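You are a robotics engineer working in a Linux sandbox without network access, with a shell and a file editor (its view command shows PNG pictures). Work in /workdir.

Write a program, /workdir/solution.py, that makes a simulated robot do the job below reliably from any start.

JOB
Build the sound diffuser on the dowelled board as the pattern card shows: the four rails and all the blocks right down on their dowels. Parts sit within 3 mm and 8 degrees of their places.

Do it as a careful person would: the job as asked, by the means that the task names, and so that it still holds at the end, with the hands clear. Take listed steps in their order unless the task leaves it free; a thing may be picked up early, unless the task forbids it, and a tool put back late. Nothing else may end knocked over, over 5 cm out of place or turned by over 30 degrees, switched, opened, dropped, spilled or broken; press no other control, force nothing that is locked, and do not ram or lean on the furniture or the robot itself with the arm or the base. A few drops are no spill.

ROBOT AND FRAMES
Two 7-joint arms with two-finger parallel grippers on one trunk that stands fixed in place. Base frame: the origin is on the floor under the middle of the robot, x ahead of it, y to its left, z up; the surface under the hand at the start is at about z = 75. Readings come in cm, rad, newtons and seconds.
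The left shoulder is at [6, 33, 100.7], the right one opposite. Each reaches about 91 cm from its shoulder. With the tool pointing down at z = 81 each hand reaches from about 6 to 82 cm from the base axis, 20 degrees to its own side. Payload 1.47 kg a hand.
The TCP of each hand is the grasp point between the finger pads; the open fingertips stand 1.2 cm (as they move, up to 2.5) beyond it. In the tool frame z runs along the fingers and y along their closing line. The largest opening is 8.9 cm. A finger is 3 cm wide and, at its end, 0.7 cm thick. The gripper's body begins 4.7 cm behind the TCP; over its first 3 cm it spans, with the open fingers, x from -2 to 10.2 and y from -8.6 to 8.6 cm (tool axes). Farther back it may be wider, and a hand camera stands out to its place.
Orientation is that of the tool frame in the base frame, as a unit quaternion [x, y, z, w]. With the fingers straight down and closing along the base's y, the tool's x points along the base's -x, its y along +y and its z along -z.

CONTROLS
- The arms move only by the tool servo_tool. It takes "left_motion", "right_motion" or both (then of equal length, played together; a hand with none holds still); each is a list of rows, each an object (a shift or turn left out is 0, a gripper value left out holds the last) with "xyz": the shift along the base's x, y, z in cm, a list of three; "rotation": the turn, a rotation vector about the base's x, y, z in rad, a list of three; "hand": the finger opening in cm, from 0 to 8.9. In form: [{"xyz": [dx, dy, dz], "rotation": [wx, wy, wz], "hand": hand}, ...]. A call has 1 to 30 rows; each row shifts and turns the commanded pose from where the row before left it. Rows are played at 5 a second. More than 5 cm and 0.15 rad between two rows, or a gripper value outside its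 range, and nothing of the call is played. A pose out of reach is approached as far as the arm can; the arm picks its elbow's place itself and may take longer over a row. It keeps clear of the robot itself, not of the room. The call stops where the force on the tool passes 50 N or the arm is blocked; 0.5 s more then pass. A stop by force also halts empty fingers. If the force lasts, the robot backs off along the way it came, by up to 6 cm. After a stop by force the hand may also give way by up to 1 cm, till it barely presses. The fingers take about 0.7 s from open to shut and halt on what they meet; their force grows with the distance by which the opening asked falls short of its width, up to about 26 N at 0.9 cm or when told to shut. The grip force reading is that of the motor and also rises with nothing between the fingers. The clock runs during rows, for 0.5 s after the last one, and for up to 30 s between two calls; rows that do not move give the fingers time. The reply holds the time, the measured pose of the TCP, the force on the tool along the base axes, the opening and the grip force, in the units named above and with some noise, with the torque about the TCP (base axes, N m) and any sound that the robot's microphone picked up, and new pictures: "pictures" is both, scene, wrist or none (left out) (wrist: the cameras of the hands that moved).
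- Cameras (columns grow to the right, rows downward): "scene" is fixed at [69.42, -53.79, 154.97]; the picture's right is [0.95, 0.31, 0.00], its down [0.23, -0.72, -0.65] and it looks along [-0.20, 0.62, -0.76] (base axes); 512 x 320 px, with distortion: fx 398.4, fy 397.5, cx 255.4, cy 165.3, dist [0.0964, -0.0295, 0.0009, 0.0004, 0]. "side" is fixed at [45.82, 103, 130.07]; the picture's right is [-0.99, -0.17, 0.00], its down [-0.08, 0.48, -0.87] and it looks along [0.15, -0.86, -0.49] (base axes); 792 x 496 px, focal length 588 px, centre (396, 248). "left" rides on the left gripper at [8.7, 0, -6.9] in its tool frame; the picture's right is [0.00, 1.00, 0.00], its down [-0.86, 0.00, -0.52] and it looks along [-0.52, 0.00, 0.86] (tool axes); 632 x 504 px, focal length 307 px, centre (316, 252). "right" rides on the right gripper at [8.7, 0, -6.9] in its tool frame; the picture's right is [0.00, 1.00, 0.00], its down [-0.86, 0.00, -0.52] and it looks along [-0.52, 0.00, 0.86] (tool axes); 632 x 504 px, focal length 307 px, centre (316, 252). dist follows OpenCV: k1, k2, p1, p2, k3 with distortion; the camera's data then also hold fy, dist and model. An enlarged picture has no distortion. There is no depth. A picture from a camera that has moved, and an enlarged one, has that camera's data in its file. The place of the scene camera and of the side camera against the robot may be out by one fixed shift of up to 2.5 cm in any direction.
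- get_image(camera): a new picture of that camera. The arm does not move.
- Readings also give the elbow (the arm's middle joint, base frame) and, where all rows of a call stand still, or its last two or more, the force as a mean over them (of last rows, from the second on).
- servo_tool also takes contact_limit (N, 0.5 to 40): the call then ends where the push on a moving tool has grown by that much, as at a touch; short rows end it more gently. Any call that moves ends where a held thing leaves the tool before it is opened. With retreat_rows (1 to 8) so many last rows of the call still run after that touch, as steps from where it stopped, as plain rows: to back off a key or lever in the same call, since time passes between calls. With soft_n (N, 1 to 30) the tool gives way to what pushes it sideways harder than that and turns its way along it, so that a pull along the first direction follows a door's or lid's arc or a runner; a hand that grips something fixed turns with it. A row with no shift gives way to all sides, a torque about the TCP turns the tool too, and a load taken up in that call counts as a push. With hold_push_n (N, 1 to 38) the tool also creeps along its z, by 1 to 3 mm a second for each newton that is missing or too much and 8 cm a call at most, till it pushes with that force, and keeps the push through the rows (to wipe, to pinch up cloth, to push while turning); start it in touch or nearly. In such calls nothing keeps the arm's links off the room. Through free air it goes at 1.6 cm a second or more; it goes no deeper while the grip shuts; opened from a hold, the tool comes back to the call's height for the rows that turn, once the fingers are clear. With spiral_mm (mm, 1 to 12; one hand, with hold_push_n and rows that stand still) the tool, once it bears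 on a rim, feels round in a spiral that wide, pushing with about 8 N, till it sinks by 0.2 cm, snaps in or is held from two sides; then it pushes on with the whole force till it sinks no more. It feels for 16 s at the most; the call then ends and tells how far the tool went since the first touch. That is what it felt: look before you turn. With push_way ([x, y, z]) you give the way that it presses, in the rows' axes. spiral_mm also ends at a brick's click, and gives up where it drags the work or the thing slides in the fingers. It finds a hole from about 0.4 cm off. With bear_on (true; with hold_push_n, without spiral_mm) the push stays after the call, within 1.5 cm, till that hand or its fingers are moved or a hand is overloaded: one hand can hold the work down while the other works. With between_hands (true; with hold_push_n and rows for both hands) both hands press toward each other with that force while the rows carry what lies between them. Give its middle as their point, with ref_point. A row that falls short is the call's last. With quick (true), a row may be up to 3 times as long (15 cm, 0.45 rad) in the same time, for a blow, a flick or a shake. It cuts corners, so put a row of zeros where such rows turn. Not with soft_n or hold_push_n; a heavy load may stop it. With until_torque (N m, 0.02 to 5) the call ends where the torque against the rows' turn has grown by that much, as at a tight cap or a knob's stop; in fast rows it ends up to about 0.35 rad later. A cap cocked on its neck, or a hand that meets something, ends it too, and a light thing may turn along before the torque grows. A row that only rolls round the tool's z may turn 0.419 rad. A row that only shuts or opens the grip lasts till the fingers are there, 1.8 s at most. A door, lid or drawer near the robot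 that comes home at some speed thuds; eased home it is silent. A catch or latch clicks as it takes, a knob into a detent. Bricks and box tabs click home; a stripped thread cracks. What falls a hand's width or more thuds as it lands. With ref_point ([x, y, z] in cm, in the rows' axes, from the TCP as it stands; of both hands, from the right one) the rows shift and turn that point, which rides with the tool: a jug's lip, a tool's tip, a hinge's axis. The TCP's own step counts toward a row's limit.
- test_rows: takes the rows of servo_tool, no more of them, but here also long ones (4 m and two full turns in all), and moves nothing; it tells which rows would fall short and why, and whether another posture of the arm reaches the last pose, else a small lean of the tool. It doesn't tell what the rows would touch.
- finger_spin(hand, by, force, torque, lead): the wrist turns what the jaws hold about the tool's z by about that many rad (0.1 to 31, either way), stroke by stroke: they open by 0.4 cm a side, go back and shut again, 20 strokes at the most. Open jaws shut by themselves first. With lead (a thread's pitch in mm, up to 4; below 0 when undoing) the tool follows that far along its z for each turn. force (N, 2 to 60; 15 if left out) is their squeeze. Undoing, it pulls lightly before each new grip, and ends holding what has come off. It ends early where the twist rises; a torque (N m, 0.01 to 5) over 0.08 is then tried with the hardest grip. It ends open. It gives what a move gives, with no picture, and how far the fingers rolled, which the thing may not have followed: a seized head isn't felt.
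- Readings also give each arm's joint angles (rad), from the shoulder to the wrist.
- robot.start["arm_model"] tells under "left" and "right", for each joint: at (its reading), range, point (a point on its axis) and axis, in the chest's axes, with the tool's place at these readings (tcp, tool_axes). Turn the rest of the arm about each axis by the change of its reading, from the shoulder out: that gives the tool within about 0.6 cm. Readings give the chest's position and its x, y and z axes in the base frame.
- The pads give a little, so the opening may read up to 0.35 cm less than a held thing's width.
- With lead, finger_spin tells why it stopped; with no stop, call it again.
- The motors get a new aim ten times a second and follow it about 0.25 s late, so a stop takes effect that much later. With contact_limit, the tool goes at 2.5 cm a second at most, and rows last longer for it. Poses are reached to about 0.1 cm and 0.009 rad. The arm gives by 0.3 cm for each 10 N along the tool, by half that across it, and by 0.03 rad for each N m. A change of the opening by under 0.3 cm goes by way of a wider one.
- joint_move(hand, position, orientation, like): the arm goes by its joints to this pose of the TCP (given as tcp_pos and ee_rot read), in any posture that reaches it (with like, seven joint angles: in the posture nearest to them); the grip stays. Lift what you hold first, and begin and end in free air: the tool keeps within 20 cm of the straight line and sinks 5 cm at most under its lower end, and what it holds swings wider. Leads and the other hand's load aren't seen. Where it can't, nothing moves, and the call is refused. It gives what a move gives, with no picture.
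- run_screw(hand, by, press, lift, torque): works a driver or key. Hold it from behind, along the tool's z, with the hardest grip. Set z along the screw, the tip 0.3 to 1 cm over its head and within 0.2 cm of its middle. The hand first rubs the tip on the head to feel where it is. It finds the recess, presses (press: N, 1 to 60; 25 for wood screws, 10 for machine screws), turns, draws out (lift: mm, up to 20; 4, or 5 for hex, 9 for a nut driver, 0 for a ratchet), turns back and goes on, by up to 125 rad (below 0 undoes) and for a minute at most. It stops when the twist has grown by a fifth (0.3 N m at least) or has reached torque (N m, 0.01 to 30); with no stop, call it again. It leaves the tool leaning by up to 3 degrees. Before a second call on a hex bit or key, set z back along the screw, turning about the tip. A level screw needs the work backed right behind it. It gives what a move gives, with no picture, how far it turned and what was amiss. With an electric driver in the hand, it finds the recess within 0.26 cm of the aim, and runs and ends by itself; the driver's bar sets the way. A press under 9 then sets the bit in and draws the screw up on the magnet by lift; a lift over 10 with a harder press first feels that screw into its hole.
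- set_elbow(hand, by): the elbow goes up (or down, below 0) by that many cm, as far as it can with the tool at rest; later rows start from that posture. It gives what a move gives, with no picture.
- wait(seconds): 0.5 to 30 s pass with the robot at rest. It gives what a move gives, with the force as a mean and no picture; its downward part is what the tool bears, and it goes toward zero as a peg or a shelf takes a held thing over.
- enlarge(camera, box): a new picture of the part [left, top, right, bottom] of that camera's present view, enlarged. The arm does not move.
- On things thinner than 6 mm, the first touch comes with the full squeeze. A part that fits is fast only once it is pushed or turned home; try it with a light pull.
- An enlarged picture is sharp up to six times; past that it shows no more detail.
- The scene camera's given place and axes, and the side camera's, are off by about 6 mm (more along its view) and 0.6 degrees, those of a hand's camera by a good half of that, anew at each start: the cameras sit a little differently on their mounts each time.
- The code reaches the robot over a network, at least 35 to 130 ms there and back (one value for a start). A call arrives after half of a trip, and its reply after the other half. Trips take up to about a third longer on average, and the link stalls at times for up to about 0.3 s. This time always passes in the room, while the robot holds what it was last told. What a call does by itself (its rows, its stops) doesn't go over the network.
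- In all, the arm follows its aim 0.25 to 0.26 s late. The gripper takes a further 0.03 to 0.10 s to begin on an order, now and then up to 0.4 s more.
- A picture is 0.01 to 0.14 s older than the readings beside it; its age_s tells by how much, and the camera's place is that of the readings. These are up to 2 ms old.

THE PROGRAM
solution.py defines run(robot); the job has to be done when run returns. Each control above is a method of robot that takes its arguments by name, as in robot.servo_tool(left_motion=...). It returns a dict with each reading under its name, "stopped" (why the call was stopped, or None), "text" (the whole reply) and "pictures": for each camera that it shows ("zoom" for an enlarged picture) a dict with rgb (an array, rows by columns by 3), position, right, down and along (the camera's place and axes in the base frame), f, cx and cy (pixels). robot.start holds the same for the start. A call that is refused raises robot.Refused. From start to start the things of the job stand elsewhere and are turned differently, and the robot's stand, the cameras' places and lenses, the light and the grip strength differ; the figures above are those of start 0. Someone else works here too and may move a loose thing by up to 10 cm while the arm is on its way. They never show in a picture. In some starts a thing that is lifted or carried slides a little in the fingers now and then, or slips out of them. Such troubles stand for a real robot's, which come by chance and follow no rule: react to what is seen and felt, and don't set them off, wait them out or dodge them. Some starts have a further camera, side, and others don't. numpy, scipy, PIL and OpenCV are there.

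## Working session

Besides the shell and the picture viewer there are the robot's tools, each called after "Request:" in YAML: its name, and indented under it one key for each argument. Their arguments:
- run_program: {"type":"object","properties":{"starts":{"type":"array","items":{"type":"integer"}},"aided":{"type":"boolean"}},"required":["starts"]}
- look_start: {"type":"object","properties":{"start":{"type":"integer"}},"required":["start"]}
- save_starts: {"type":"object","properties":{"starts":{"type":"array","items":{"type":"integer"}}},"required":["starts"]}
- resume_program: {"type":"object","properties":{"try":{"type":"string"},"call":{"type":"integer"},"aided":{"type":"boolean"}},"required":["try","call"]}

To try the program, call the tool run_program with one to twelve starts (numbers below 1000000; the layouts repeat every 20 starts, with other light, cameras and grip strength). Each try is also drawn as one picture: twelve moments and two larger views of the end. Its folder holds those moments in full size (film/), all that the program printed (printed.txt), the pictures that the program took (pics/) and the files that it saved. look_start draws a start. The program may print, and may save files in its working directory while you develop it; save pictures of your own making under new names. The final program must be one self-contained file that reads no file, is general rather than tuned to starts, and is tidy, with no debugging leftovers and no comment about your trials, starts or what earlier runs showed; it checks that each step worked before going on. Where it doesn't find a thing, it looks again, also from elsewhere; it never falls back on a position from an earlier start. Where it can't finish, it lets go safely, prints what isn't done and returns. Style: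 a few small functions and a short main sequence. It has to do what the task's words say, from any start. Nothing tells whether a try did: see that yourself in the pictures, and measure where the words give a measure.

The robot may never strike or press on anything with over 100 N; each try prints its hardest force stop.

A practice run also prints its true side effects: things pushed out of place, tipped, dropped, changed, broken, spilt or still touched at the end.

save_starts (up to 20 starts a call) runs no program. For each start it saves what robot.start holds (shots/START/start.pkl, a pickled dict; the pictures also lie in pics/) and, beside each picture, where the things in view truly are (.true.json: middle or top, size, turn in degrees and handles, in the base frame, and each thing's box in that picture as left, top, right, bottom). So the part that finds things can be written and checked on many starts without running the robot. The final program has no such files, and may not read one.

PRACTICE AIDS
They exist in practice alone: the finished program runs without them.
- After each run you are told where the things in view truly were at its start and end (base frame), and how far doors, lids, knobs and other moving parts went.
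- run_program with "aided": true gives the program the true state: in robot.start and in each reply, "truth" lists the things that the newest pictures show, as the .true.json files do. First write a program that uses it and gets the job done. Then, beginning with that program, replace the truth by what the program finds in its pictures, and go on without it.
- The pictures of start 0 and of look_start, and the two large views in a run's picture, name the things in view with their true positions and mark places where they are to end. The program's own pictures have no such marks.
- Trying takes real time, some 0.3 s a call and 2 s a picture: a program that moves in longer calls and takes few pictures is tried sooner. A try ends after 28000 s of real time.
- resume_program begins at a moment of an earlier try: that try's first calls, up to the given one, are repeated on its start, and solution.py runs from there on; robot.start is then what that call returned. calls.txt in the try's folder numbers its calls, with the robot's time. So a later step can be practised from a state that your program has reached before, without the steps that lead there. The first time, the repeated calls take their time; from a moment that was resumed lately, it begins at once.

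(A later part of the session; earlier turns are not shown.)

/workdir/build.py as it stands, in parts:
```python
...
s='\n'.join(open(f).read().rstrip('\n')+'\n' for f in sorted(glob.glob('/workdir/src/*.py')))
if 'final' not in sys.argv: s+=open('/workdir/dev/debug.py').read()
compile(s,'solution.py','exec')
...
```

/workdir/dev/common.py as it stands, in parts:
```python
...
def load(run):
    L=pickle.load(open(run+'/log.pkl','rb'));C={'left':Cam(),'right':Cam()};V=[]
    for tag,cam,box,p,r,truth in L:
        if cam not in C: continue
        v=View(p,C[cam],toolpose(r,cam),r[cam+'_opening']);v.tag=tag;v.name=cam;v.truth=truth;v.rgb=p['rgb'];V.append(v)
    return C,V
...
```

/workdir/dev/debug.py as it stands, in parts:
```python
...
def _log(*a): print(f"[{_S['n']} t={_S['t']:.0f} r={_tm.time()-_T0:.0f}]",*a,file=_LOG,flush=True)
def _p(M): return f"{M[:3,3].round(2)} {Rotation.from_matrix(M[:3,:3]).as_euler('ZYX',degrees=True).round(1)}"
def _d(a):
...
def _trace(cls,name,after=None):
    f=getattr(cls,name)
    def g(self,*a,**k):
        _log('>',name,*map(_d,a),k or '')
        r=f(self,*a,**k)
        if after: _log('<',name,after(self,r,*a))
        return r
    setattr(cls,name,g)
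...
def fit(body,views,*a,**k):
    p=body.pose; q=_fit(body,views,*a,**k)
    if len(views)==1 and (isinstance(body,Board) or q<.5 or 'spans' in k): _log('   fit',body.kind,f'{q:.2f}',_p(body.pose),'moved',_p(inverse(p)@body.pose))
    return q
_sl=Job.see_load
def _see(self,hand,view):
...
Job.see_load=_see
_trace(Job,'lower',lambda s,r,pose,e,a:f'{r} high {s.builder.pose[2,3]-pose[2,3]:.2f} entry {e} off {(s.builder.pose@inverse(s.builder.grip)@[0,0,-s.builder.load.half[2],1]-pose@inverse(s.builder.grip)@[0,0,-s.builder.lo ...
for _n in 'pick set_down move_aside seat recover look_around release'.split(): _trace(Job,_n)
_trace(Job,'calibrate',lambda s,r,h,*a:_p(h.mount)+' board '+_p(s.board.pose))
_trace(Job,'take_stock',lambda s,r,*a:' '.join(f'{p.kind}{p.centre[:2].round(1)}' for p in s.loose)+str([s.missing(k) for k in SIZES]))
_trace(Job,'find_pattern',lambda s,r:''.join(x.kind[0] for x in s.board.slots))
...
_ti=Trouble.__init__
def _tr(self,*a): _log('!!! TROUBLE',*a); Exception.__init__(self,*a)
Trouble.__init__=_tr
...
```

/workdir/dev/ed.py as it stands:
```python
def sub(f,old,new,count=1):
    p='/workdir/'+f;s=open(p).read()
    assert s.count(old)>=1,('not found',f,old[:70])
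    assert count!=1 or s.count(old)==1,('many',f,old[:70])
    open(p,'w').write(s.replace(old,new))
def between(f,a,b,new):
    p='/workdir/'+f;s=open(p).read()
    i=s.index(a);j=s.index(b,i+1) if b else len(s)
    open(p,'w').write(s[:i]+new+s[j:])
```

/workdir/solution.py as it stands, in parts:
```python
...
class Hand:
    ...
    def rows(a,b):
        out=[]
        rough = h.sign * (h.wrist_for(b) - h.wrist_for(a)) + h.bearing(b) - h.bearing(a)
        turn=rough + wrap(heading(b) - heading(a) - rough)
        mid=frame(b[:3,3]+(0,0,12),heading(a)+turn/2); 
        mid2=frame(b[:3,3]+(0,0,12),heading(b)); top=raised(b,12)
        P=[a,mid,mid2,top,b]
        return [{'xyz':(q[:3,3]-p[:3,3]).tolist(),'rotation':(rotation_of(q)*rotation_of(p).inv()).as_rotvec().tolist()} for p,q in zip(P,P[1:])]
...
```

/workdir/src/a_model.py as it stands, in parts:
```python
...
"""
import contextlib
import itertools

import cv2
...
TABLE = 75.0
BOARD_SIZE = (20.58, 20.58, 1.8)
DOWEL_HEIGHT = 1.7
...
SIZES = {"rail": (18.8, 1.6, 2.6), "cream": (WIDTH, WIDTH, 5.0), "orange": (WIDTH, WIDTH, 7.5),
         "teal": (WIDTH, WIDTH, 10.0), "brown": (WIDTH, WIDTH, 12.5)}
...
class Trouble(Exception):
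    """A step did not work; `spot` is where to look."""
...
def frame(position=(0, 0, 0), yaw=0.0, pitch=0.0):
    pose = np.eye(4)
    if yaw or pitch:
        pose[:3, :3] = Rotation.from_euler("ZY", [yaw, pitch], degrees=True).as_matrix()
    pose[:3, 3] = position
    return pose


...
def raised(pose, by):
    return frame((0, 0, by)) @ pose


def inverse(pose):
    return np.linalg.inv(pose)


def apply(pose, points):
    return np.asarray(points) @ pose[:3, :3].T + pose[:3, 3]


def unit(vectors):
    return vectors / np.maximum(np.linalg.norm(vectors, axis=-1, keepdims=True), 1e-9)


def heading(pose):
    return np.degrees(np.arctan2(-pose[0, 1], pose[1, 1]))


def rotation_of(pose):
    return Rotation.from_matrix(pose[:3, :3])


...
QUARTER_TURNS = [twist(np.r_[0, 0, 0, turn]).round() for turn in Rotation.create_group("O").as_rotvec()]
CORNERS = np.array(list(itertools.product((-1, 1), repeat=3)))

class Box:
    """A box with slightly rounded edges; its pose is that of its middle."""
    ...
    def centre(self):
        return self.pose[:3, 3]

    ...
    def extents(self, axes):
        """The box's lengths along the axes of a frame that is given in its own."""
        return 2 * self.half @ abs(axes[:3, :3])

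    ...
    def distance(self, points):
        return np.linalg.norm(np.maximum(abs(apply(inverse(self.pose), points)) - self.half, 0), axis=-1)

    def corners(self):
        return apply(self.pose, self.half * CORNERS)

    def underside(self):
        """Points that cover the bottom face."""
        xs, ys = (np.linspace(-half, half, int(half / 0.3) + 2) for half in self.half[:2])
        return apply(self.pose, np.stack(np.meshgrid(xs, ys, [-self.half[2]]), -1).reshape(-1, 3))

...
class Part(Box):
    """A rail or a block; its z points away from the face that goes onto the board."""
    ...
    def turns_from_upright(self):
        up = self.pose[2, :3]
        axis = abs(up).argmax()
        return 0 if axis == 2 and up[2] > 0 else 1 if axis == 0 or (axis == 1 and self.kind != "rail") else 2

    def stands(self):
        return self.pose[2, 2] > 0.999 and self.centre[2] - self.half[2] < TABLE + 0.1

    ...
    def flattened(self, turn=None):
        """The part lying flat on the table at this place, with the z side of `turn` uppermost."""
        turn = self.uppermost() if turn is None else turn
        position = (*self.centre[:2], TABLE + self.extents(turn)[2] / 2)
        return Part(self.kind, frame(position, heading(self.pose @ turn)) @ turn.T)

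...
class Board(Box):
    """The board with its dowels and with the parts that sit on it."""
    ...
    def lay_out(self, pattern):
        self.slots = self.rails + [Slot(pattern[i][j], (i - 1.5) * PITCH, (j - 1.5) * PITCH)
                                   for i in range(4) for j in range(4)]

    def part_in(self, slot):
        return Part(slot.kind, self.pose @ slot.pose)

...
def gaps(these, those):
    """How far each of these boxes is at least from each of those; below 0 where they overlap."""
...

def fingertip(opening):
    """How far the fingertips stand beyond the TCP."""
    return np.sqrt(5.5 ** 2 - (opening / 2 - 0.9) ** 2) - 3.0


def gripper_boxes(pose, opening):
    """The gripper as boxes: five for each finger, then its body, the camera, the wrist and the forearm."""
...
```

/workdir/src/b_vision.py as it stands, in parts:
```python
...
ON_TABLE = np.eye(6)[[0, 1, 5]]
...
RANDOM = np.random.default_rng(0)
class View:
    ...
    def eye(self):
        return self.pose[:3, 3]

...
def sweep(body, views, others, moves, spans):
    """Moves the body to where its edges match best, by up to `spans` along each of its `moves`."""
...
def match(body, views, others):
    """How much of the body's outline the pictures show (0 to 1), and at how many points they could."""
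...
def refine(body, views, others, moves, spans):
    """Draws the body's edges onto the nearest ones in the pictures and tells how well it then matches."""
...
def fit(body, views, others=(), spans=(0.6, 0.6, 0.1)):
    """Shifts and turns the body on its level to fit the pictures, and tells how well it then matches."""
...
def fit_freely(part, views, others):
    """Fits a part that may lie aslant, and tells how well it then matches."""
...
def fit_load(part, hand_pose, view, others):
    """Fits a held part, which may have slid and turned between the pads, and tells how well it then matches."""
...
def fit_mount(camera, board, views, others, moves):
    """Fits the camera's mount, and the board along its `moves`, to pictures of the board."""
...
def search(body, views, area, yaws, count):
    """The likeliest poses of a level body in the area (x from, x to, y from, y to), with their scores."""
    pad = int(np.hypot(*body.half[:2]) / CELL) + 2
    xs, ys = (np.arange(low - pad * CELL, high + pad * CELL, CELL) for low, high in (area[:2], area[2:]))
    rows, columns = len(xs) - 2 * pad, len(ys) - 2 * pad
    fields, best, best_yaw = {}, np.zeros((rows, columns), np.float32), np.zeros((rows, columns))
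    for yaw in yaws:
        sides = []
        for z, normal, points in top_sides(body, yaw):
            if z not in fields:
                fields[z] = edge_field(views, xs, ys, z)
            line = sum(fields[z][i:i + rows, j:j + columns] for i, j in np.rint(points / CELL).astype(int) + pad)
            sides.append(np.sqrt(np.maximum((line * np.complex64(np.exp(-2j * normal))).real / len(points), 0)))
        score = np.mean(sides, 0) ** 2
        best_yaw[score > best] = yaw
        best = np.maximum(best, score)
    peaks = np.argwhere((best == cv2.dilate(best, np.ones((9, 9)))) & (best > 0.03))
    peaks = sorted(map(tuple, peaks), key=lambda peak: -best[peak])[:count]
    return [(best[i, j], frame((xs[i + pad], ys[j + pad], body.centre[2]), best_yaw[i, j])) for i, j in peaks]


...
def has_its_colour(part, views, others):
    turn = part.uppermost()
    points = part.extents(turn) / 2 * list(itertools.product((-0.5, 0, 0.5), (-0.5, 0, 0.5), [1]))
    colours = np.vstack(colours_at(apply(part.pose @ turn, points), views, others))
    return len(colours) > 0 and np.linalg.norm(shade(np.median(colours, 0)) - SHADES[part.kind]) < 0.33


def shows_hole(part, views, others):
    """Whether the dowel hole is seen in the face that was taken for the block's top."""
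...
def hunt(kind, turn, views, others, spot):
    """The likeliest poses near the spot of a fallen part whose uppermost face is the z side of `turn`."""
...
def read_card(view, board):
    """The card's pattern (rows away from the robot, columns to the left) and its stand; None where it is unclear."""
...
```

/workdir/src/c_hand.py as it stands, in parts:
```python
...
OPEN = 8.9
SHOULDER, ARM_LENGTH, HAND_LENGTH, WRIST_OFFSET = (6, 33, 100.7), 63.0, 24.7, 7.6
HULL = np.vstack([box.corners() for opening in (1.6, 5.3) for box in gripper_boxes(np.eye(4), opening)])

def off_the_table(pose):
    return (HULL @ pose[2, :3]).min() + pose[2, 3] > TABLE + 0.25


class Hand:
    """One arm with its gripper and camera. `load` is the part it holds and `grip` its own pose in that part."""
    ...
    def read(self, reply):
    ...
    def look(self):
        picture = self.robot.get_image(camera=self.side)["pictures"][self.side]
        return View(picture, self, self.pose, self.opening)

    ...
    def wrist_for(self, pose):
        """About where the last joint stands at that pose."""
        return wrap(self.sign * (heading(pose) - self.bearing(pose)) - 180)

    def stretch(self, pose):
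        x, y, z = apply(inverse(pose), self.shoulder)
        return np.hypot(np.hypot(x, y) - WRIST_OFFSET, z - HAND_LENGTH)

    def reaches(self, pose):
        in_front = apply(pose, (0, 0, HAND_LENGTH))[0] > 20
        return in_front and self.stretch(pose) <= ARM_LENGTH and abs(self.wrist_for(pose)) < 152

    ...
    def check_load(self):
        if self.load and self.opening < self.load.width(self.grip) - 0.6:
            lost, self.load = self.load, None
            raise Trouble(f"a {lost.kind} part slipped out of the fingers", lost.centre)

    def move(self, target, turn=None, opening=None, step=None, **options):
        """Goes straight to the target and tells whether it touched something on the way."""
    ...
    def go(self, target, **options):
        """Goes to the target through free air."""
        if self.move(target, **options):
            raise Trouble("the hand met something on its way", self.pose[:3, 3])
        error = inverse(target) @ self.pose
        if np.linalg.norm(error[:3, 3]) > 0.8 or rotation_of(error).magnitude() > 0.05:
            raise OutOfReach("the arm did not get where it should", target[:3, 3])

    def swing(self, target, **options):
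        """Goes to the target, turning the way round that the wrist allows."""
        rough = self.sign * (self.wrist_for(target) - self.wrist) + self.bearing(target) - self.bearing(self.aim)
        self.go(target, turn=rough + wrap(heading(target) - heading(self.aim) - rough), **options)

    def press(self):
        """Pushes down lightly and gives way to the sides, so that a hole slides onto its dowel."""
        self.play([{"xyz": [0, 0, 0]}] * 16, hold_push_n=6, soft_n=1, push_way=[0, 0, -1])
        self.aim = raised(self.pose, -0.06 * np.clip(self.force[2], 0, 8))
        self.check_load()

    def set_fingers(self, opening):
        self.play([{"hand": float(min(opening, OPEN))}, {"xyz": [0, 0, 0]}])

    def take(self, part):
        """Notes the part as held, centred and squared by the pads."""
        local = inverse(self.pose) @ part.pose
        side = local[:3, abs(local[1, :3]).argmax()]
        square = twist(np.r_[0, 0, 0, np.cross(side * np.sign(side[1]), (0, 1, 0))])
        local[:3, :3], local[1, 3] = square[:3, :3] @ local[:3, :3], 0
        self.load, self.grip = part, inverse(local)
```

```bash
cd /workdir && cat > src/d_job.py <<'E'

# ---------------------------------------------------------------- planning

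PAD = frame((0, 0, 1.2))


def symmetries(kind):
    """The turns about its z after which a part looks the same."""
    return [frame(yaw=yaw) for yaw in range(0, 360, 180 if kind == "rail" else 90)]


def passing(part, grip):
    """The opening at which the fingers pass the part."""
    return part.width(grip) + (0.8 if part.kind == "rail" else 1.2)


def seating_grips(kind):
    """Hand poses in a part's frame from which it can be seated, the better ones first."""
    depths, shifts = ((0.7, -0.1), (0, -2, 2, -4)) if kind == "rail" else ((2.2, 0.9), (0,))
    return [frame((shift, 0, SIZES[kind][2] / 2 - depth)) @ PAD for depth, shift in itertools.product(depths, shifts)]


def rests(part, grip):
    """The ways to put a part in that grip on the table, the nearest to upright first."""
    ways = [part.flattened(turn) for turn in QUARTER_TURNS if turn[:3, 1] @ grip[:3, 1] > 0.9]
    ways = [way for way in ways if (way.pose @ grip)[2, 2] > -0.1]
    return sorted(ways, key=lambda way: (not off_the_table(raised(way.pose @ grip, 0.2)),
                                         way.turns_from_upright(), -(way.pose @ grip)[2, 2]))


def moving_grips(part):
    """Hand poses in the part's frame for moving it; first those that stand it upright, with the least lean."""
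    found = []
    for turn in QUARTER_TURNS:
        length, width, height = part.extents(turn)
        if width > 5.5 or (part.pose @ turn)[2, 2] < 0.55:
            continue
        shifts = np.linspace(-1, 1, 5 if length > 6 else 3) * max(length / 2 - 1.5, 0)
        for lean, depth, shift in itertools.product(range(-45, 61, 15), (2.0, 1.3, 0.7, 0.0), shifts):
            grip = turn @ frame((shift, 0, height / 2 - depth), 0, lean) @ PAD
            pose = part.pose @ grip
            if (pose[2, 2] > 0.45 and off_the_table(pose)
                    and gaps(gripper_boxes(pose, width)[-4:], [part]).min() > 0.5):
                rest = rests(part, grip)[0]
                slant = 1 - min(pose[2, 2], (rest.pose @ grip)[2, 2])
                found.append((rest.turns_from_upright(), 4 * slant + 0.1 * abs(shift) + (2 - depth) ** 2 / 2, grip))
    return [grip for *_, grip in sorted(found, key=lambda one: one[:2])]


def in_the_way(part, grip, things, margin):
    """The things that the gripper would touch while it comes to hold the part in that grip."""
    pose, opening = part.pose @ grip, passing(part, grip)
    boxes = gripper_boxes(pose, opening) + gripper_boxes(pose, part.width(grip))[:6:5]
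    if pose[2, 2] < 0.99:
        boxes += gripper_boxes(pose @ frame((0, 0, 4.5)), opening)
    owners, solids = zip(*((thing, box) for thing in things for box in thing.solids()))
    return {thing for thing, gap in zip(owners, gaps(boxes, solids).min(0)) if gap < margin}


def clearance(box, things):
    return gaps([box], [solid for thing in things for solid in thing.boxes()]).min()


class Table:
    """What is known of the table, and how the hands go about above it and look at it."""

    def __init__(self, robot):
        self.builder, self.helper = Hand(robot, "left"), Hand(robot, "right")
        self.board, self.card, self.room, self.loose = None, None, None, []

    @property
    def hands(self):
        return self.builder, self.helper

    def things(self, but=None):
        return [thing for thing in (self.board, self.card, *self.loose) if thing and thing is not but]

    def open_slots(self, kind):
        return [slot for slot in self.board.slots if slot.kind == kind and not slot.filled]

    def missing(self, kind):
        known = self.loose + [hand.load for hand in self.hands if hand.load]
        return len(self.open_slots(kind)) - sum(part.kind == kind for part in known)

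    def above(self, pose, load=None, grip=None):
        """The pose raised till the gripper, and the load in that grip, can level out above everything."""
        top = max([TABLE + SIZES["brown"][2]] + [box.corners()[:, 2].max() for thing in self.things(but=load)
                                                 for box in thing.boxes()])
        points = np.vstack([HULL, Part(load.kind, inverse(grip)).corners()]) if load else HULL
        hanging = -(points @ unit(np.linspace((0, 0, 1), pose[2, :3], 5)).T).min()
        return raised(pose, max(top + 2 + hanging - pose[2, 3], 0))

    # ---- going places

    def rise(self, hand):
        clear = self.above(hand.aim, hand.load, hand.grip)
        if clear[2, 3] > hand.aim[2, 3] + 0.5:
            hand.go(clear)

    def fly(self, hand, target, opening=None):
        hand.parked = False
        self.rise(hand)
        hand.swing(self.above(target, hand.load, hand.grip), opening=opening)

    def park(self, hand):
        if not hand.parked:
            self.fly(hand, frame((28, 50 * hand.sign, 108), 90 * hand.sign))
            hand.parked = True

    def travel(self, hand, target):
        """Takes the hand over everything to a pose above the target, with the other hand out of the way."""
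        self.park(self.helper if hand is self.builder else self.builder)
        self.fly(hand, target, None if hand.load else OPEN)

    def view_from(self, hand, x, y, z, yaw, pitch=0):
        """A picture from that pose of the hand, or from as near to it as the arm gets."""
        pose = frame((x, y, z), yaw, pitch)
        pose[0, 3] += max(24 - apply(pose, (0, 0, HAND_LENGTH))[0], 0)
        while hand.stretch(pose) > ARM_LENGTH:
            pose[:2, 3] += unit(hand.shoulder[:2] - pose[:2, 3])
        while abs(hand.wrist_for(pose)) >= WRIST_RANGE:
            pose = pose @ frame(yaw=-5 * hand.sign * np.sign(hand.wrist_for(pose)))
        with contextlib.suppress(OutOfReach):
            self.travel(hand, pose)
        view = hand.look()
        if hand.load:
            view.in_front.append(Part(hand.load.kind, hand.load.pose))
        return view

    # ---- finding things

    def find_board(self):
        board = copy.copy(self.board) or Board(frame((48, 19, TABLE + BOARD_SIZE[2] / 2)))
        yaw, (x, y) = heading(board.pose), board.centre[:2]
        for dx, dy in (0, 0), (8, -12), (-8, 12), (8, 12), (-8, -12), (0, -30):
            view = self.view_from(self.builder, x + dx - 6, y + dy, 106, 180, 16)
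            area = (x + dx - 20, x + dx + 20, y + dy - 25, y + dy + 25)
            for board.pose in search(board, [view], area, np.arange(yaw - 45, yaw + 45, 3), 3):
                if fit(board, [view], self.loose) > 0.55:
                    self.board = board
                    return view
        raise Trouble("the board was not found")

    def find_pattern(self):
        x, y = self.board.centre[:2]
        for dx, dy, *rest in (11, 6, 103, 180, 31), (9, 10, 106, 90), (1, 0, 106, 10), (14, -6, 105, 180, 31):
            reading = read_card(self.view_from(self.builder, x + dx, y + dy, *rest), self.board)
            if reading:
                self.board.lay_out(reading[0])
                self.card = reading[1]
                return
        raise Trouble("the card could not be read")

    def calibrate(self, hand, views, moves):
        if fit_mount(hand, self.board, views, self.loose, moves) < 0.55:
            raise Trouble("the pictures of the board do not agree")

    def scan(self, hand, shift=0):
        """Pictures of the table on the hand's own side of the board."""
        x, y = self.board.centre[:2]
        return [self.view_from(hand, x + dx + shift, y + hand.sign * (dy + shift), 108, hand.sign * yaw)
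                for dx, dy, yaw in ((-6, 42, 270), (6, 24, 270), (6, 32, 90), (-6, 18, 90))]

    def survey(self):
        """Finds the board, the pattern and the parts, and measures how the cameras sit on the hands."""
        views = [self.find_board()]
        self.builder, self.helper = sorted(self.hands, key=lambda hand: hand.stretch(self.board.pose))
        x, y = self.board.centre[:2]
        views += [self.view_from(self.builder, x + dx, y + dy, z, yaw)
                  for dx, dy, z, yaw in ((0, -2, 101, 90), (0, 5, 96, 180), (5, 1, 103, 270))]
        self.calibrate(self.builder, [view for view in views if view.camera is self.builder], ON_TABLE)
        self.find_pattern()
        views += self.scan(self.builder)
        far_side = self.scan(self.helper)
        self.calibrate(self.helper, far_side, ON_TABLE[:0])
        self.take_stock(views + far_side)
        self.room = Delaunay([corner[:2] for thing in (self.board, *self.loose) for corner in thing.corners()])

    def still_there(self, thing, views):
        """Refits a thing that the pictures show well; False where they show its place without it."""
        others, twin = self.things(but=thing), copy.copy(thing)
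        if match(twin, views, others)[1] < 30:
            return True
        quality = fit(twin, views, others)
        if quality > 0.55:
            thing.pose = twin.pose
        return quality > (0.45 if len(views) > 1 else 0.3)

    def check_loose(self, views):
        """Forgets the loose parts that are not where they were, and gives them."""
        gone = [part for part in self.loose if not self.still_there(part, views)]
        self.loose = [part for part in self.loose if part not in gone]
        return gone

    def candidates(self, kind, views, spot):
        """Fitted poses of such a part with their match: standing anywhere, or lying any way near the spot."""
        x, y = self.board.centre[:2]
        yaws = range(-90, 90, 3) if kind == "rail" else range(-45, 45, 6)
        for pose in search(Part(kind, np.eye(4)).flattened(), views, (x - 28, x + 36, y - 58, y + 58), yaws, 10):
            part = Part(kind, pose)
            yield fit(part, views, self.things()), part
        for turn in FACES_UP[:3 if kind == "rail" else 2] if spot is not None else ():
            for pose in hunt(kind, turn, views, self.things(), spot):
                part = Part(kind, pose)
                yield fit_freely(part, views, self.things()), part

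    def take_stock(self, views, spot=None):
        """Checks the loose parts and searches for the missing ones."""
        self.check_loose(views)
        found = [one for kind in filter(self.missing, SIZES) for one in self.candidates(kind, views, spot)]
        for quality, part in sorted(found, key=lambda one: -one[0]):
            others = self.things()
            if (quality > 0.55 and self.missing(part.kind) and match(part, views, others)[1] >= 30
                    and clearance(part, [self.board, *self.loose]) > -0.9 and has_its_colour(part, views, others)):
                self.mind_the_hole(part, views)
                self.loose.append(part)

    def mind_the_hole(self, part, views):
        """Where a block's hole is at the other end than was thought, notes that and tells so."""
        wrong = shows_hole(part, views, self.things(but=part))
        if wrong:
            part.pose = part.pose @ frame(pitch=180)
        return wrong

    def look_around(self, spot):
        """Takes stock from all round the spot."""
        hand = min(self.hands, key=lambda hand: np.linalg.norm(spot[:2] - hand.shoulder[:2]))
        views = [self.view_from(hand, spot[0] + dx, spot[1] + dy, 108, yaw, pitch) for dx, dy, yaw, pitch in
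                 ((0, -4, 90, 0), (-15, 0, 180, 25), (-6, 0, 180, 20), (6, 0, 180, 5), (0, 4, 270, 0))]
        if not self.still_there(self.board, views):
            self.find_board()
        self.take_stock(views, spot)

    def look_everywhere(self):
        """Takes stock all over the table, till nothing is missing."""
        for dx, dy in (0, 0), (0, 28), (0, -28), (18, 22), (18, -22), (0, 48), (0, -48):
            if any(map(self.missing, SIZES)):
                self.look_around(self.board.centre + (dx, dy, 0) + RANDOM.uniform(-3, 3, 3))


class Job(Table):
    """The steps of the job. `failed` holds the hand poses of picks and placings that did not work."""

    def __init__(self, robot):
        super().__init__(robot)
        self.failed = []

    # ---- choosing grips and places

    def gets_to(self, hand, part, grip):
        pose = part.pose @ grip
        return pose[2, 2] > -0.1 and hand.reaches(pose) and hand.reaches(self.above(pose, part, grip))

    def holds(self, hands, part, grips):
        """The ways to take the part: what is in the way, part, hand and grip."""
        for grip, hand in itertools.product(grips, hands):
            pose = part.pose @ grip
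            tried = any(np.allclose(pose[:3, :3], bad[:3, :3], atol=0.2) and np.allclose(pose, bad, atol=2)
                        for bad in self.failed)
            if not tried and self.gets_to(hand, part, grip):
                yield in_the_way(part, grip, self.things(but=part), 0.25), part, hand, grip

    def seats(self, part, grip):
        """The builder's ways to seat the part, best with the camera over the board: what is in the way, slot, turn."""
        ways, others = [], self.things(but=part)
        for slot, turn in itertools.product(self.open_slots(part.kind), symmetries(part.kind)):
            seated = self.board.part_in(slot)
            if self.gets_to(self.builder, seated, turn @ grip):
                pose = seated.pose @ turn @ grip
                on_top = {other for other in self.loose if other is not part and other.distance(seated.underside()).min() < 15
                          and clearance(Box(raised(seated.pose, 10), 2 * seated.half + (0, 0, 20)), [other]) < 0.1}
                blockers = on_top | in_the_way(seated, turn @ grip, others, 0.15)
                ways.append((len(blockers), pose[:3, 0] @ (self.board.centre - pose[:3, 3]), blockers, slot, turn))
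        return [way[2:] for way in sorted(ways, key=lambda way: way[:2])]

    def easiest(self, plans):
        """The first of the plans with the fewest things in its way, all of them loose."""
        best = None
        for plan in plans:
            if plan[0] <= set(self.loose) and (not best or len(plan[0]) < len(best[0])):
                best = plan
                if not plan[0]:
                    break
        return best

    def free_spots(self, part):
        """Roomy places in the work area, the better ones first."""
        x, y = self.board.centre[:2]
        spots = np.stack(np.meshgrid(np.arange(-15, 9, 1.5) + x, np.arange(-45, 45, 1.5) + y, [TABLE + 1]), -1).reshape(-1, 3)
        spots = spots[self.room.find_simplex(spots[:, :2]) >= 0]
        for place in [part.centre] + [pose[:3, 3] for pose in self.failed]:
            spots = spots[np.linalg.norm(spots[:, :2] - place[:2], axis=1) > 5]
        room = np.minimum(np.min([thing.distance(spots) for thing in self.things()], 0), 9)
        order = np.argsort(0.03 * np.linalg.norm(spots - self.board.centre, axis=1) - room)
        return spots[order[room[order] > 2]]

    def place_for(self, hand):
        """The hand's load as it is to be put down: as near to upright as may be, and in the builder's reach."""
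        part, grip, spots = hand.load, hand.grip, self.free_spots(hand.load)
        for rest, spot, turn in itertools.product(rests(part, grip), spots, (0, 45, -45, 90, -90, 135, -135, 180)):
            placed = Part(part.kind, frame((*spot[:2], 0), heading(hand.pose) - heading(rest.pose @ grip) + turn)
                          @ frame((*-rest.centre[:2], 0)) @ rest.pose)
            if (self.builder.stretch(frame((*spot[:2], 100))) < ARM_LENGTH - 2 and self.gets_to(hand, placed, grip)
                    and clearance(placed, self.things()) > 1 and not in_the_way(placed, grip, self.things(), 0.8)):
                return placed
        raise Trouble("there is no room to set a part down")

    # ---- handling

    def pick(self, part, hand, grip):
        """Checks the part from above, grips it and lifts it clear; False where it proves to be upside down."""
        self.failed.append(part.pose @ grip)
        self.travel(hand, raised(part.pose @ grip @ frame((0, 0, 4.5)), 4.5))
        view = hand.look()
        self.loose.remove(part)
        if fit(part, [view], self.things(), spans=(0.9, 0.9, 0.12)) < 0.45:
            raise Trouble(f"a {part.kind} part is not where it was", part.centre)
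        self.loose.append(part)
        for gone in self.check_loose([view]):
            raise Trouble(f"a {gone.kind} part is not where it was", gone.centre)
        if self.mind_the_hole(part, [view]):
            return False
        if in_the_way(part, grip, self.things(but=part), 0.1):
            raise Trouble("something is in the way of the fingers", part.centre)
        hand.go(part.pose @ grip @ frame((0, 0, 4.5)), opening=passing(part, grip), contact_limit=6)
        hand.go(part.pose @ grip, contact_limit=6)
        hand.set_fingers(0)
        self.loose.remove(part)
        if abs(hand.opening - part.width(grip)) > 0.4:
            hand.set_fingers(hand.opening + 1.2)
            raise Trouble("the fingers missed the part", part.centre)
        self.failed.pop()
        hand.take(part)
        self.rise(hand)
        return True

    def see_load(self, hand, view):
        """Measures how the load lies in the fingers."""
        twin = copy.copy(hand.load)
        quality = fit_load(twin, hand.pose, view, self.things())
        if quality > 0.45:
            hand.load.pose, hand.grip = twin.pose, inverse(twin.pose) @ hand.pose
        return quality > 0.45

    def release(self, hand):
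        """Lets go, draws back and takes a picture."""
        part, hand.load = hand.load, None
        hand.set_fingers(passing(part, hand.grip))
        hand.go(self.above(raised(hand.aim, 6)))
        return hand.look()

    def set_down(self, hand):
        """Puts the load on the table."""
        part, placed = hand.load, self.place_for(hand)
        self.failed.append(placed.pose @ hand.grip)
        self.travel(hand, placed.pose @ hand.grip)
        self.see_load(hand, hand.look())
        pose = placed.pose @ hand.grip
        hand.go(raised(pose, 1.2), contact_limit=6)
        hand.move(raised(pose, -0.8), step=0.2, contact_limit=4)
        self.failed.pop()
        part.pose = part.flattened().pose
        self.loose.append(part)
        for gone in self.check_loose([self.release(hand)]):
            raise Trouble(f"a {gone.kind} part did not stay in its place", gone.centre)

    def move_aside(self, part, waiting=()):
        """Moves the part, or first what is in the way of that, to a free spot, and turns it toward upright."""
        plan = self.easiest(plan for plan in self.holds(self.hands, part, moving_grips(part))
                            if not plan[0] & set(waiting))
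        if not plan:
            self.failed.clear()
            raise Trouble(f"no hand gets at a {part.kind} part", part.centre)
        blockers, _, hand, grip = plan
        if blockers:
            self.move_aside(max(blockers, key=lambda other: other.centre[2]), (*waiting, part))
        elif self.pick(part, hand, grip):
            self.set_down(hand)

    def way_in(self, slot):
        """How far above its seat a part first comes among its neighbours, and a shift that keeps it off them."""
        foot = self.board.part_in(slot).underside()
        near = [part for part in self.board.boxes()[1:] if part.distance(foot).min() < 1]
        shifts = apply(self.board.pose, list(itertools.product((0, -0.12, 0.12), (0, -0.12, 0.12), [0])))
        shifts -= self.board.centre
        cost = [sum(np.exp(-part.distance(foot + shift).min() / 0.1) for part in near) + 0.1 * np.linalg.norm(shift)
                for shift in shifts]
        return max([DOWEL_HEIGHT] + [2 * part.half[2] for part in near]), shifts[np.argmin(cost)]

    def line_up(self, slot, turn):
        """Measures the board and the load, and gives the hand's pose at the seat."""
        hand, twin = self.builder, copy.copy(self.board)
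        view = hand.look()
        if fit(twin, [view], [*self.loose, hand.load], spans=(0.6, 0.6, 0.04)) < 0.45:
            raise Trouble("the board is not where it was")
        self.board.pose = twin.pose
        if not self.see_load(hand, view):
            raise Trouble("the part is not seen in the fingers")
        return self.board.pose @ slot.pose @ turn @ hand.grip

    def lower(self, pose, entry, aside):
        """Lowers the load gently, keeping its foot in line, and tells whether it came right down."""
        hand = self.builder
        foot = apply(inverse(hand.grip), (0, 0, -hand.load.half[2]))
        for height, shift in (entry + 0.7, aside), (max(entry - 0.5, 2.2), aside), (2.2, aside), (2.0, 0 * aside):
            target = raised(frame(shift) @ pose, height)
            target[:2, 3] += (pose - hand.pose)[:2, :3] @ foot * (height < entry + 0.7)
            if hand.move(target, step=0.35, contact_limit=4):
                return False
        hand.press()
        return hand.pose[2, 3] < pose[2, 3] + 0.3

    def check_seated(self, slot, view):
        """Makes sure from a picture that the part sits in its slot, right down."""
        others = [*self.loose, *self.board.boxes()[:1]]
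        part, upward = self.board.part_in(slot), np.eye(6)[[2]]
        slot.filled = False
        sweep(part, [view], self.things(), upward, np.array([2.0]))
        quality = refine(part, [view], self.things(), np.eye(6)[:3], (0.05, 0.05, 0.5))
        slot.filled = quality > 0.4 and part.centre[2] < self.board.part_in(slot).centre[2] + 0.6
        if not slot.filled:
            raise Trouble(f"a {slot.kind} part is not right down on its dowels", part.centre)

    def seat(self, slot, turn):
        """Puts the load onto its dowels, and lets go once it is right down."""
        hand = self.builder
        self.travel(hand, self.board.pose @ slot.pose @ turn @ hand.grip)
        pose = self.line_up(slot, turn)
        entry, aside = self.way_in(slot)
        hand.move(raised(pose, entry + 1.3), contact_limit=6)
        for nudge in (0, 0), (0, 0), (0.12, 0), (-0.12, 0), (0, 0.12), (0, -0.12):
            pose = frame((*nudge, 0)) @ self.line_up(slot, turn)
            if self.lower(pose, entry, aside):
                slot.filled = True
                return self.check_seated(slot, self.release(hand))
            hand.move(raised(hand.aim, max(pose[2, 3] + entry + 1.3 - hand.aim[2, 3], 1)), step=1)
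        raise Trouble(f"a {slot.kind} part does not go onto its dowels")

    def seatings(self, parts):
        """The builder's ways to take one of these parts and seat it: what is in the way, part, hand and grip."""
        for grip in seating_grips(parts[0].kind):
            for there, *_ in self.seats(parts[0], grip)[:1]:
                for part in parts:
                    grips = [turn @ grip for turn in symmetries(part.kind) if part.pose[2, 2] > 0.85]
                    yield from ((there | here, *rest) for here, *rest in self.holds([self.builder], part, grips))

    def advance(self, kind):
        """Seats one part of that kind, or makes one ready for that. Fallen parts come first."""
        hand = self.builder
        parts = sorted((part for part in self.loose if part.kind == kind), key=lambda part: -hand.stretch(part.pose))
        if not parts:
            raise Trouble(f"a {kind} part was not found")
        for part in self.loose:
            if not part.stands() and (part.kind == kind or clearance(part, [self.board]) < 1):
                return self.move_aside(part)
        plan = self.easiest(self.seatings(parts))
        if not plan or plan[0]:
            self.move_aside(max(plan[0], key=lambda other: other.centre[2]) if plan else parts[0])
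        elif self.pick(*plan[1:]):
            for blockers, slot, turn in self.seats(hand.load, hand.grip)[:1]:
                return self.seat(slot, turn)
            self.set_down(hand)

    def recover(self, spots):
        """Gets the hands empty and clear, and looks again at the spots where something went wrong."""
        for hand in self.hands:
            self.rise(hand)
            if hand.load:
                if hand is self.builder:
                    self.find_board()
                self.set_down(hand)
        while spots:
            self.look_around(spots[-1])
            spots.pop()
        self.look_everywhere()

    def build(self):
        """Works on till every slot is filled, or too much has gone wrong."""
        spots, troubles, upset = [], 0, False
        for _ in range(120):
            kinds = [kind for kind in SIZES if self.open_slots(kind)]
            if not kinds or troubles > 15:
                return
            try:
                if upset:
                    self.recover(spots)
                    upset = False
                self.advance(kinds[0])
            except Trouble as trouble:
                print(trouble)
                troubles, upset = troubles + 1, True
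                spots += [] if trouble.spot is None else [trouble.spot]

    def finish(self):
        """Lets go of anything still held, parks the hands and says what is not done."""
        for hand in sorted(self.hands, key=lambda hand: not hand.load):
            with contextlib.suppress(Trouble):
                if hand.load:
                    self.set_down(hand)
            with contextlib.suppress(Trouble):
                if hand.load:
                    hand.move(raised(hand.aim, TABLE - hand.aim[2, 3]), contact_limit=4)
                    self.release(hand)
                self.park(hand)
        left = [slot.kind for slot in self.board.slots if not slot.filled] if self.card else ["everything"]
        print("Not done, still to be seated: " + ", ".join(left) if left else "The diffuser is built.")


def run(robot):
    job = Job(robot)
    try:
        job.survey()
        job.build()
    except (Trouble, robot.Refused) as trouble:
        print(trouble)
    job.finish()
E
python3 - <<'E'
exec(open('/workdir/dev/ed.py').read())
sub('src/a_model.py',"import contextlib\n","import contextlib\nimport copy\n")
sub('src/a_model.py',"CORNERS = ","FACES_UP = [np.eye(4), frame(pitch=90), frame(yaw=90, pitch=90)]\nCORNERS = ")
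sub('src/c_hand.py',"abs(self.wrist_for(pose)) < 152","abs(self.wrist_for(pose)) < WRIST_RANGE")
sub('src/c_hand.py',"SHOULDER, ARM_LENGTH, HAND_LENGTH, WRIST_OFFSET = (6, 33, 100.7), 63.0, 24.7, 7.6","SHOULDER, ARM_LENGTH, HAND_LENGTH, WRIST_OFFSET, WRIST_RANGE = (6, 33, 100.7), 63.0, 24.7, 7.6, 152")
sub('src/b_vision.py',"return [(best[i, j], frame((xs[i + pad], ys[j + pad], body.centre[2]), best_yaw[i, j])) for i, j in peaks]","return [frame((xs[i + pad], ys[j + pad], body.centre[2]), best_yaw[i, j]) for i, j in peaks]")
sub('src/b_vision.py',"y from, y to), with their scores.","y from, y to).")
sub('src/d_job.py',"        others = [*self.loose, *self.board.boxes()[:1]]\n","")
sub('src/d_job.py'," and other.distance(seated.underside()).min() < 15\n"," \n")
E
python3 -c "
exec(open('/workdir/dev/common.py').read())
print(Part('rail',np.eye(4)).flattened().pose, [Part('rail',np.eye(4)).extents(t) for t in FACES_UP])
for k,t in ('brown',1),('cream',1),('orange',1),('teal',0),('rail',2),('rail',1),('rail',0):
    p=Part(k,frame((50,20,0))).flattened(FACES_UP[t]);t0=time.time();G=moving_grips(p);print(k,t,p.turns_from_upright(),len(G),round(time.time()-t0,2))
    for g in G[:3]:
        r=rests(p,g)[0];print('   ',g[:3,3].round(1),'lean',[round(np.degrees(np.arcsin(-(q.pose@g)[2,0]))) for q in (p,r)],r.turns_from_upright())
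"
```

```text
[[ 1.  -0.   0.   0. ]
 [ 0.   1.   0.   0. ]
 [ 0.   0.   1.  76.3]
 [ 0.   0.   0.   1. ]] [array([18.8,  1.6,  2.6]), array([ 2.6,  1.6, 18.8]), array([ 2.6, 18.8,  1.6])]
brown 1 1 248 0.39
    [1.6 0.  0.8] lean [-45, 45] 0
    [1.6 0.  0.8] lean [45, -45] 0
    [1.6 0.  3.2] lean [-45, 45] 0
cream 1 1 324 0.52
    [1.6 0.  0.8] lean [-45, 45] 0
    [1.6 0.  0.8] lean [45, -45] 0
    [1.6 0.  1.8] lean [-45, 45] 0
orange 1 1 266 0.34
    [1.6 0.  0.8] lean [-45, 45] 0
    [1.6 0.  0.8] lean [45, -45] 0
    [1.6 0.  2. ] lean [-45, 45] 0
teal 0 0 384 0.54
    [0.  0.  4.2] lean [0, 0] 0
    [0.  0.  4.2] lean [0, 0] 0
    [0.  0.  4.2] lean [0, 0] 0
rail 2 2 10 0.03
    [0. 2. 0.] lean [0, 90] 1
    [0. 2. 0.] lean [0, 90] 1
    [-4.  2.  0.] lean [0, 90] 1
rail 1 1 384 0.55
    [8.6 0.  0. ] lean [0, 0] 1
    [8.6 0.  0. ] lean [0, 0] 1
    [8.6 0.  0. ] lean [0, 0] 1
rail 0 0 82 0.16
    [0.  0.  1.8] lean [0, 0] 0
    [0.  0.  1.8] lean [0, 0] 0
    [4.  0.  1.8] lean [0, 0] 0
```

```bash
cd /workdir && python3 - <<'E'
exec(open('/workdir/dev/ed.py').read())
f='src/d_job.py'
between(f,'def rests(','def in_the_way','''def rests(part, grip):
    """The ways to put a part in that grip on the table, the nearest to upright first."""
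    ways = [part.flattened(turn) for turn in QUARTER_TURNS if turn[:3, 1] @ grip[:3, 1] > 0.9]
    ways = [way for way in ways if (way.pose @ grip)[2, 2] > -0.1]
    return sorted(ways, key=lambda way: (headroom(way.pose @ grip) < 0.05, way.turns_from_upright(),
                                         -(way.pose @ grip)[2, 2]))


def awkwardness(pose):
    """Grows as the hand leans and as its body comes near the table."""
    return 4 * (1 - pose[2, 2]) + 0.7 * max(3 - headroom(pose, HULL[HULL[:, 2] > 4]), 0)


def moving_grips(part):
    """Hand poses in the part's frame for moving it; first those that turn it upright with ease."""
    found = []
    for turn in QUARTER_TURNS:
        length, width, height = part.extents(turn)
        if width > 5.5 or (part.pose @ turn)[2, 2] < 0.55:
            continue
        shifts = np.linspace(-1, 1, 5 if length > 6 else 3) * max(length / 2 - 1.5, 0.7)
        for lean, depth, shift in itertools.product(range(-45, 91, 15), (2.0, 1.3, 0.7, 0.0), shifts):
            grip = turn @ frame((shift, 0, height / 2 - depth), 0, lean) @ PAD
            pose = part.pose @ grip
            if pose[2, 2] > -0.1 and headroom(pose) > 0.25 and clearance(part, gripper_boxes(pose, width)[-4:]) > 0.5:
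                rest = rests(part, grip)[0]
                effort = max(awkwardness(pose), awkwardness(rest.pose @ grip))
                found.append((rest.turns_from_upright(), effort + 0.1 * abs(shift) + (2 - depth) ** 2 / 2, grip))
    return [grip for *_, grip in sorted(found, key=lambda one: one[:2])]


''')
sub(f,'''def clearance(box, things):
    return gaps([box], [solid for thing in things for solid in thing.boxes()]).min()


''','')
sub('src/a_model.py','def fingertip(','''def clearance(box, things):
    return gaps([box], [other for thing in things for other in thing.boxes()]).min()


def fingertip(''')
sub('src/c_hand.py','''def off_the_table(pose):
    return (HULL @ pose[2, :3]).min() + pose[2, 3] > TABLE + 0.25
''','''def headroom(pose, points=HULL):
    """How far the gripper stays above the table at that pose."""
    return (points @ pose[2, :3]).min() + pose[2, 3] - TABLE
''')
sub(f,'''                on_top = {other for other in self.loose if other is not part 
                          and clearance(Box(raised(seated.pose, 10), 2 * seated.half + (0, 0, 20)), [other]) < 0.1}
''','''                shaft = Box(raised(seated.pose, 10), 2 * seated.half + (0, 0, 20))
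                on_top = {other for other in self.loose if not other.stands() and clearance(shaft, [other]) < 0.1}
''')
f='dev/debug.py'
between(f,'_sl=Job.see_load',"_trace(Job,'lower'",'''_fl=fit_load
def fit_load(part,hp,view,others):
    g=inverse(hp)@part.pose; q=_fl(part,hp,view,others); L=inverse(hp)@part.pose
    _log('   load',f'{q:.2f}','in hand',L[:3,3].round(2),'slid',(L-g)[:3,3].round(2),np.degrees(rotation_of(L@inverse(g)).as_rotvec()).round(1)); return q
_rf=refine
def refine(body,views,others,moves,spans):
    q=_rf(body,views,others,moves,spans)
    if len(moves)==3 and spans[0]==0.05: _log('   seated',body.kind,f'{q:.2f} dz {body.centre[2]-body.half[2]-76.8:.2f}')
    return q
_cd=Job.candidates
def _cand(self,kind,views,spot):
    C=list(_cd(self,kind,views,spot))
    if spot is not None: _log('   cands',kind,[f'{q:.2f}{p.centre.round(1)}{p.pose[2,:3].round(2)}' for q,p in sorted(C,key=lambda c:-c[0])[:3]])
    return C
Job.candidates=_cand
_mh=Job.mind_the_hole
def _mth(self,part,views):
    r=_mh(self,part,views)
    if r: _log('   HOLE',_d(part))
    return r
Job.mind_the_hole=_mth
_pf=Job.place_for
def _plf(self,hand):
    r=_pf(self,hand); _log('   place',_d(r),'hand',_p(r.pose@hand.grip)); return r
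Job.place_for=_plf
_DROP=float('DROPP'); _R=np.random.default_rng()
_play=Hand.play
def _pl(self,rows,**o):
    if self.load and len(rows)>4 and not o and self.pose[2,3]+sum(r['xyz'][2] for r in rows)>87 and _S.get('drops',0)<DROPN and _R.random()<_DROP:
        _S['drops']=_S.get('drops',0)+1
        k=_R.integers(len(rows)*2//3 if rows[0]['xyz'][2]>1 else 1,len(rows)-1); w=_R.normal(0,1,3)*(1,1,0); w*=_R.uniform(0,.1)/np.linalg.norm(w)
        _log('INJECT',self.load.kind,k,len(rows))
        _play(self,rows[:k]+[{'xyz':[0,0,0],'rotation':w.tolist()}]*3+[{'hand':7.},{'xyz':[0,0,0]},{'xyz':[0,0,0]}])
        _play(self,[{'hand':0.,'rotation':(-w).tolist()}]+[{'rotation':(-w).tolist()}]*2+[{'xyz':[0,0,0]}]*3)
        self.aim=self.pose.copy(); self.check_load()
    return _play(self,rows,**o)
Hand.play=_pl
''')
sub(f,"'pick set_down move_aside seat recover look_around release'","'pick set_down move_aside seat recover look_around find_board'")
sub(f,'''def _tr(self,*a): _log('!!! TROUBLE',*a); Exception.__init__(self,*a)''','''def _tr(self,*a): _log('!!! TROUBLE',*a); _ti(self,*a)''')
sub(f,'''' '.join(f'{p.kind}{p.centre[:2].round(1)}' for p in s.loose)+''','''' '.join(f'{p.kind}{p.centre.round(1)}{p.pose[2,:3].round(2)}' for p in s.loose if not p.stands())+''')
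sub(f,"and (isinstance(body,Board) or q<.5 or 'spans' in k)","and (q<.5 or 'spans' in k)")
sub('build.py',"s+=open('/workdir/dev/debug.py').read()","s+=open('/workdir/dev/debug.py').read().replace('DROPP',(sys.argv+['0'])[1]).replace('DROPN',(sys.argv+['0','0'])[2])")
E
python3 -c "
exec(open('/workdir/dev/common.py').read())
for k,t in ('brown',1),('cream',1),('orange',1),('teal',1),('rail',2),('rail',1),('cream',3),('brown',3):
    p=Part(k,frame((50,20,0))).flattened((FACES_UP+[frame(pitch=180)])[t]);t0=time.time();G=moving_grips(p);print(k,t,p.turns_from_upright(),len(G),round(time.time()-t0,2),end=' ')
    for g in G[:4]:
        r=rests(p,g)[0];print('|',g[:3,3].round(1),[round(np.degrees(np.arcsin(-(q.pose@g)[2,0]))) for q in (p,r)],r.turns_from_upright(),end='')
    print()
"
cat > dev/brief.sh <<'E'
grep -v "  move \|look left\|look right\|STOP stopped in row .*touch$\|> release\|> lower\|> take_stock\|> calibrate\|> find_pattern" runs/$1/log.txt | sed 's/  */ /g; s/ r=[0-9]*//; s/\[ /[/g; s/ \]/]/g' | cut -c1-${2:-150}
E
cat > dev/ev.sh <<'E'
# events only
for r in "$@"; do echo "== $r: $(grep -c 'seated' runs/$r/log.txt) seated, $(grep -c 'lower False' runs/$r/log.txt) misses, $(grep -c '> set_down' runs/$r/log.txt) set-downs, $(tail -1 runs/$r/log.txt)"
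grep "TROUBLE\|INJECT\|HOLE\|cands\|NOTE\|Error\|STOP" runs/$r/log.txt | grep -v "touch$\|held thing left" | sed 's/  */ /g; s/ r=[0-9]*//; s/ t=[0-9]*//; s/\[ /[/g; s/ \]/]/g; s/!!! TROUBLE/!/' | cut -c1-${W:-130}; done
E
python3 build.py 0.13 5
```

```text
brown 1 1 248 0.39 | [1.6 0.  0.8] [45, -45] 0| [1.6 0.  3.2] [45, -45] 0| [1.6 0.  5.6] [45, -45] 0| [2.2 0.  0.8] [45, -45] 0
cream 1 1 324 0.56 | [1.6 0.  1.8] [45, -45] 0| [1.8 0.  1.6] [-30, 60] 0| [1.6 0.  0.8] [-45, 45] 0| [1.6 0.  1.8] [-45, 45] 0
orange 1 1 266 0.43 | [1.6 0.  2. ] [45, -45] 0| [1.6 0.  3.1] [45, -45] 0| [2.2 0.  2. ] [45, -45] 0| [2.2 0.  3.1] [45, -45] 0
teal 1 1 262 0.38 | [1.6 0.  0.8] [45, -45] 0| [1.6 0.  2.6] [45, -45] 0| [1.6 0.  4.3] [45, -45] 0| [2.2 0.  0.8] [45, -45] 0
rail 2 2 10 0.04 | [-4.  2.  0.] [0, 90] 1| [4. 2. 0.] [0, -90] 1| [4. 2. 0.] [0, 90] 1| [-4.  2.  0.] [0, -90] 1
rail 1 1 480 0.73 | [7.7 0.  1.9] [75, -15] 0| [8.4 0.  1.9] [75, -15] 0| [9.  0.  1.9] [75, -15] 0| [7.4 0.  1.9] [90, 0] 0
cream 3 2 396 0.6 | [ 1.5  0.  -2. ] [-45, 45] 1| [ 0.  -1.5 -2. ] [-45, 45] 1| [ 0.   1.5 -2. ] [-45, 45] 1| [-1.5  0.  -2. ] [-45, 45] 1
brown 3 2 480 0.81 | [ 1.5  0.  -5.1] [-45, 45] 1| [ 0.  -1.5 -5.1] [-45, 45] 1| [ 0.   1.5 -5.1] [-45, 45] 1| [-1.5  0.  -5.1] [-45, 45] 1
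1393 lines
```

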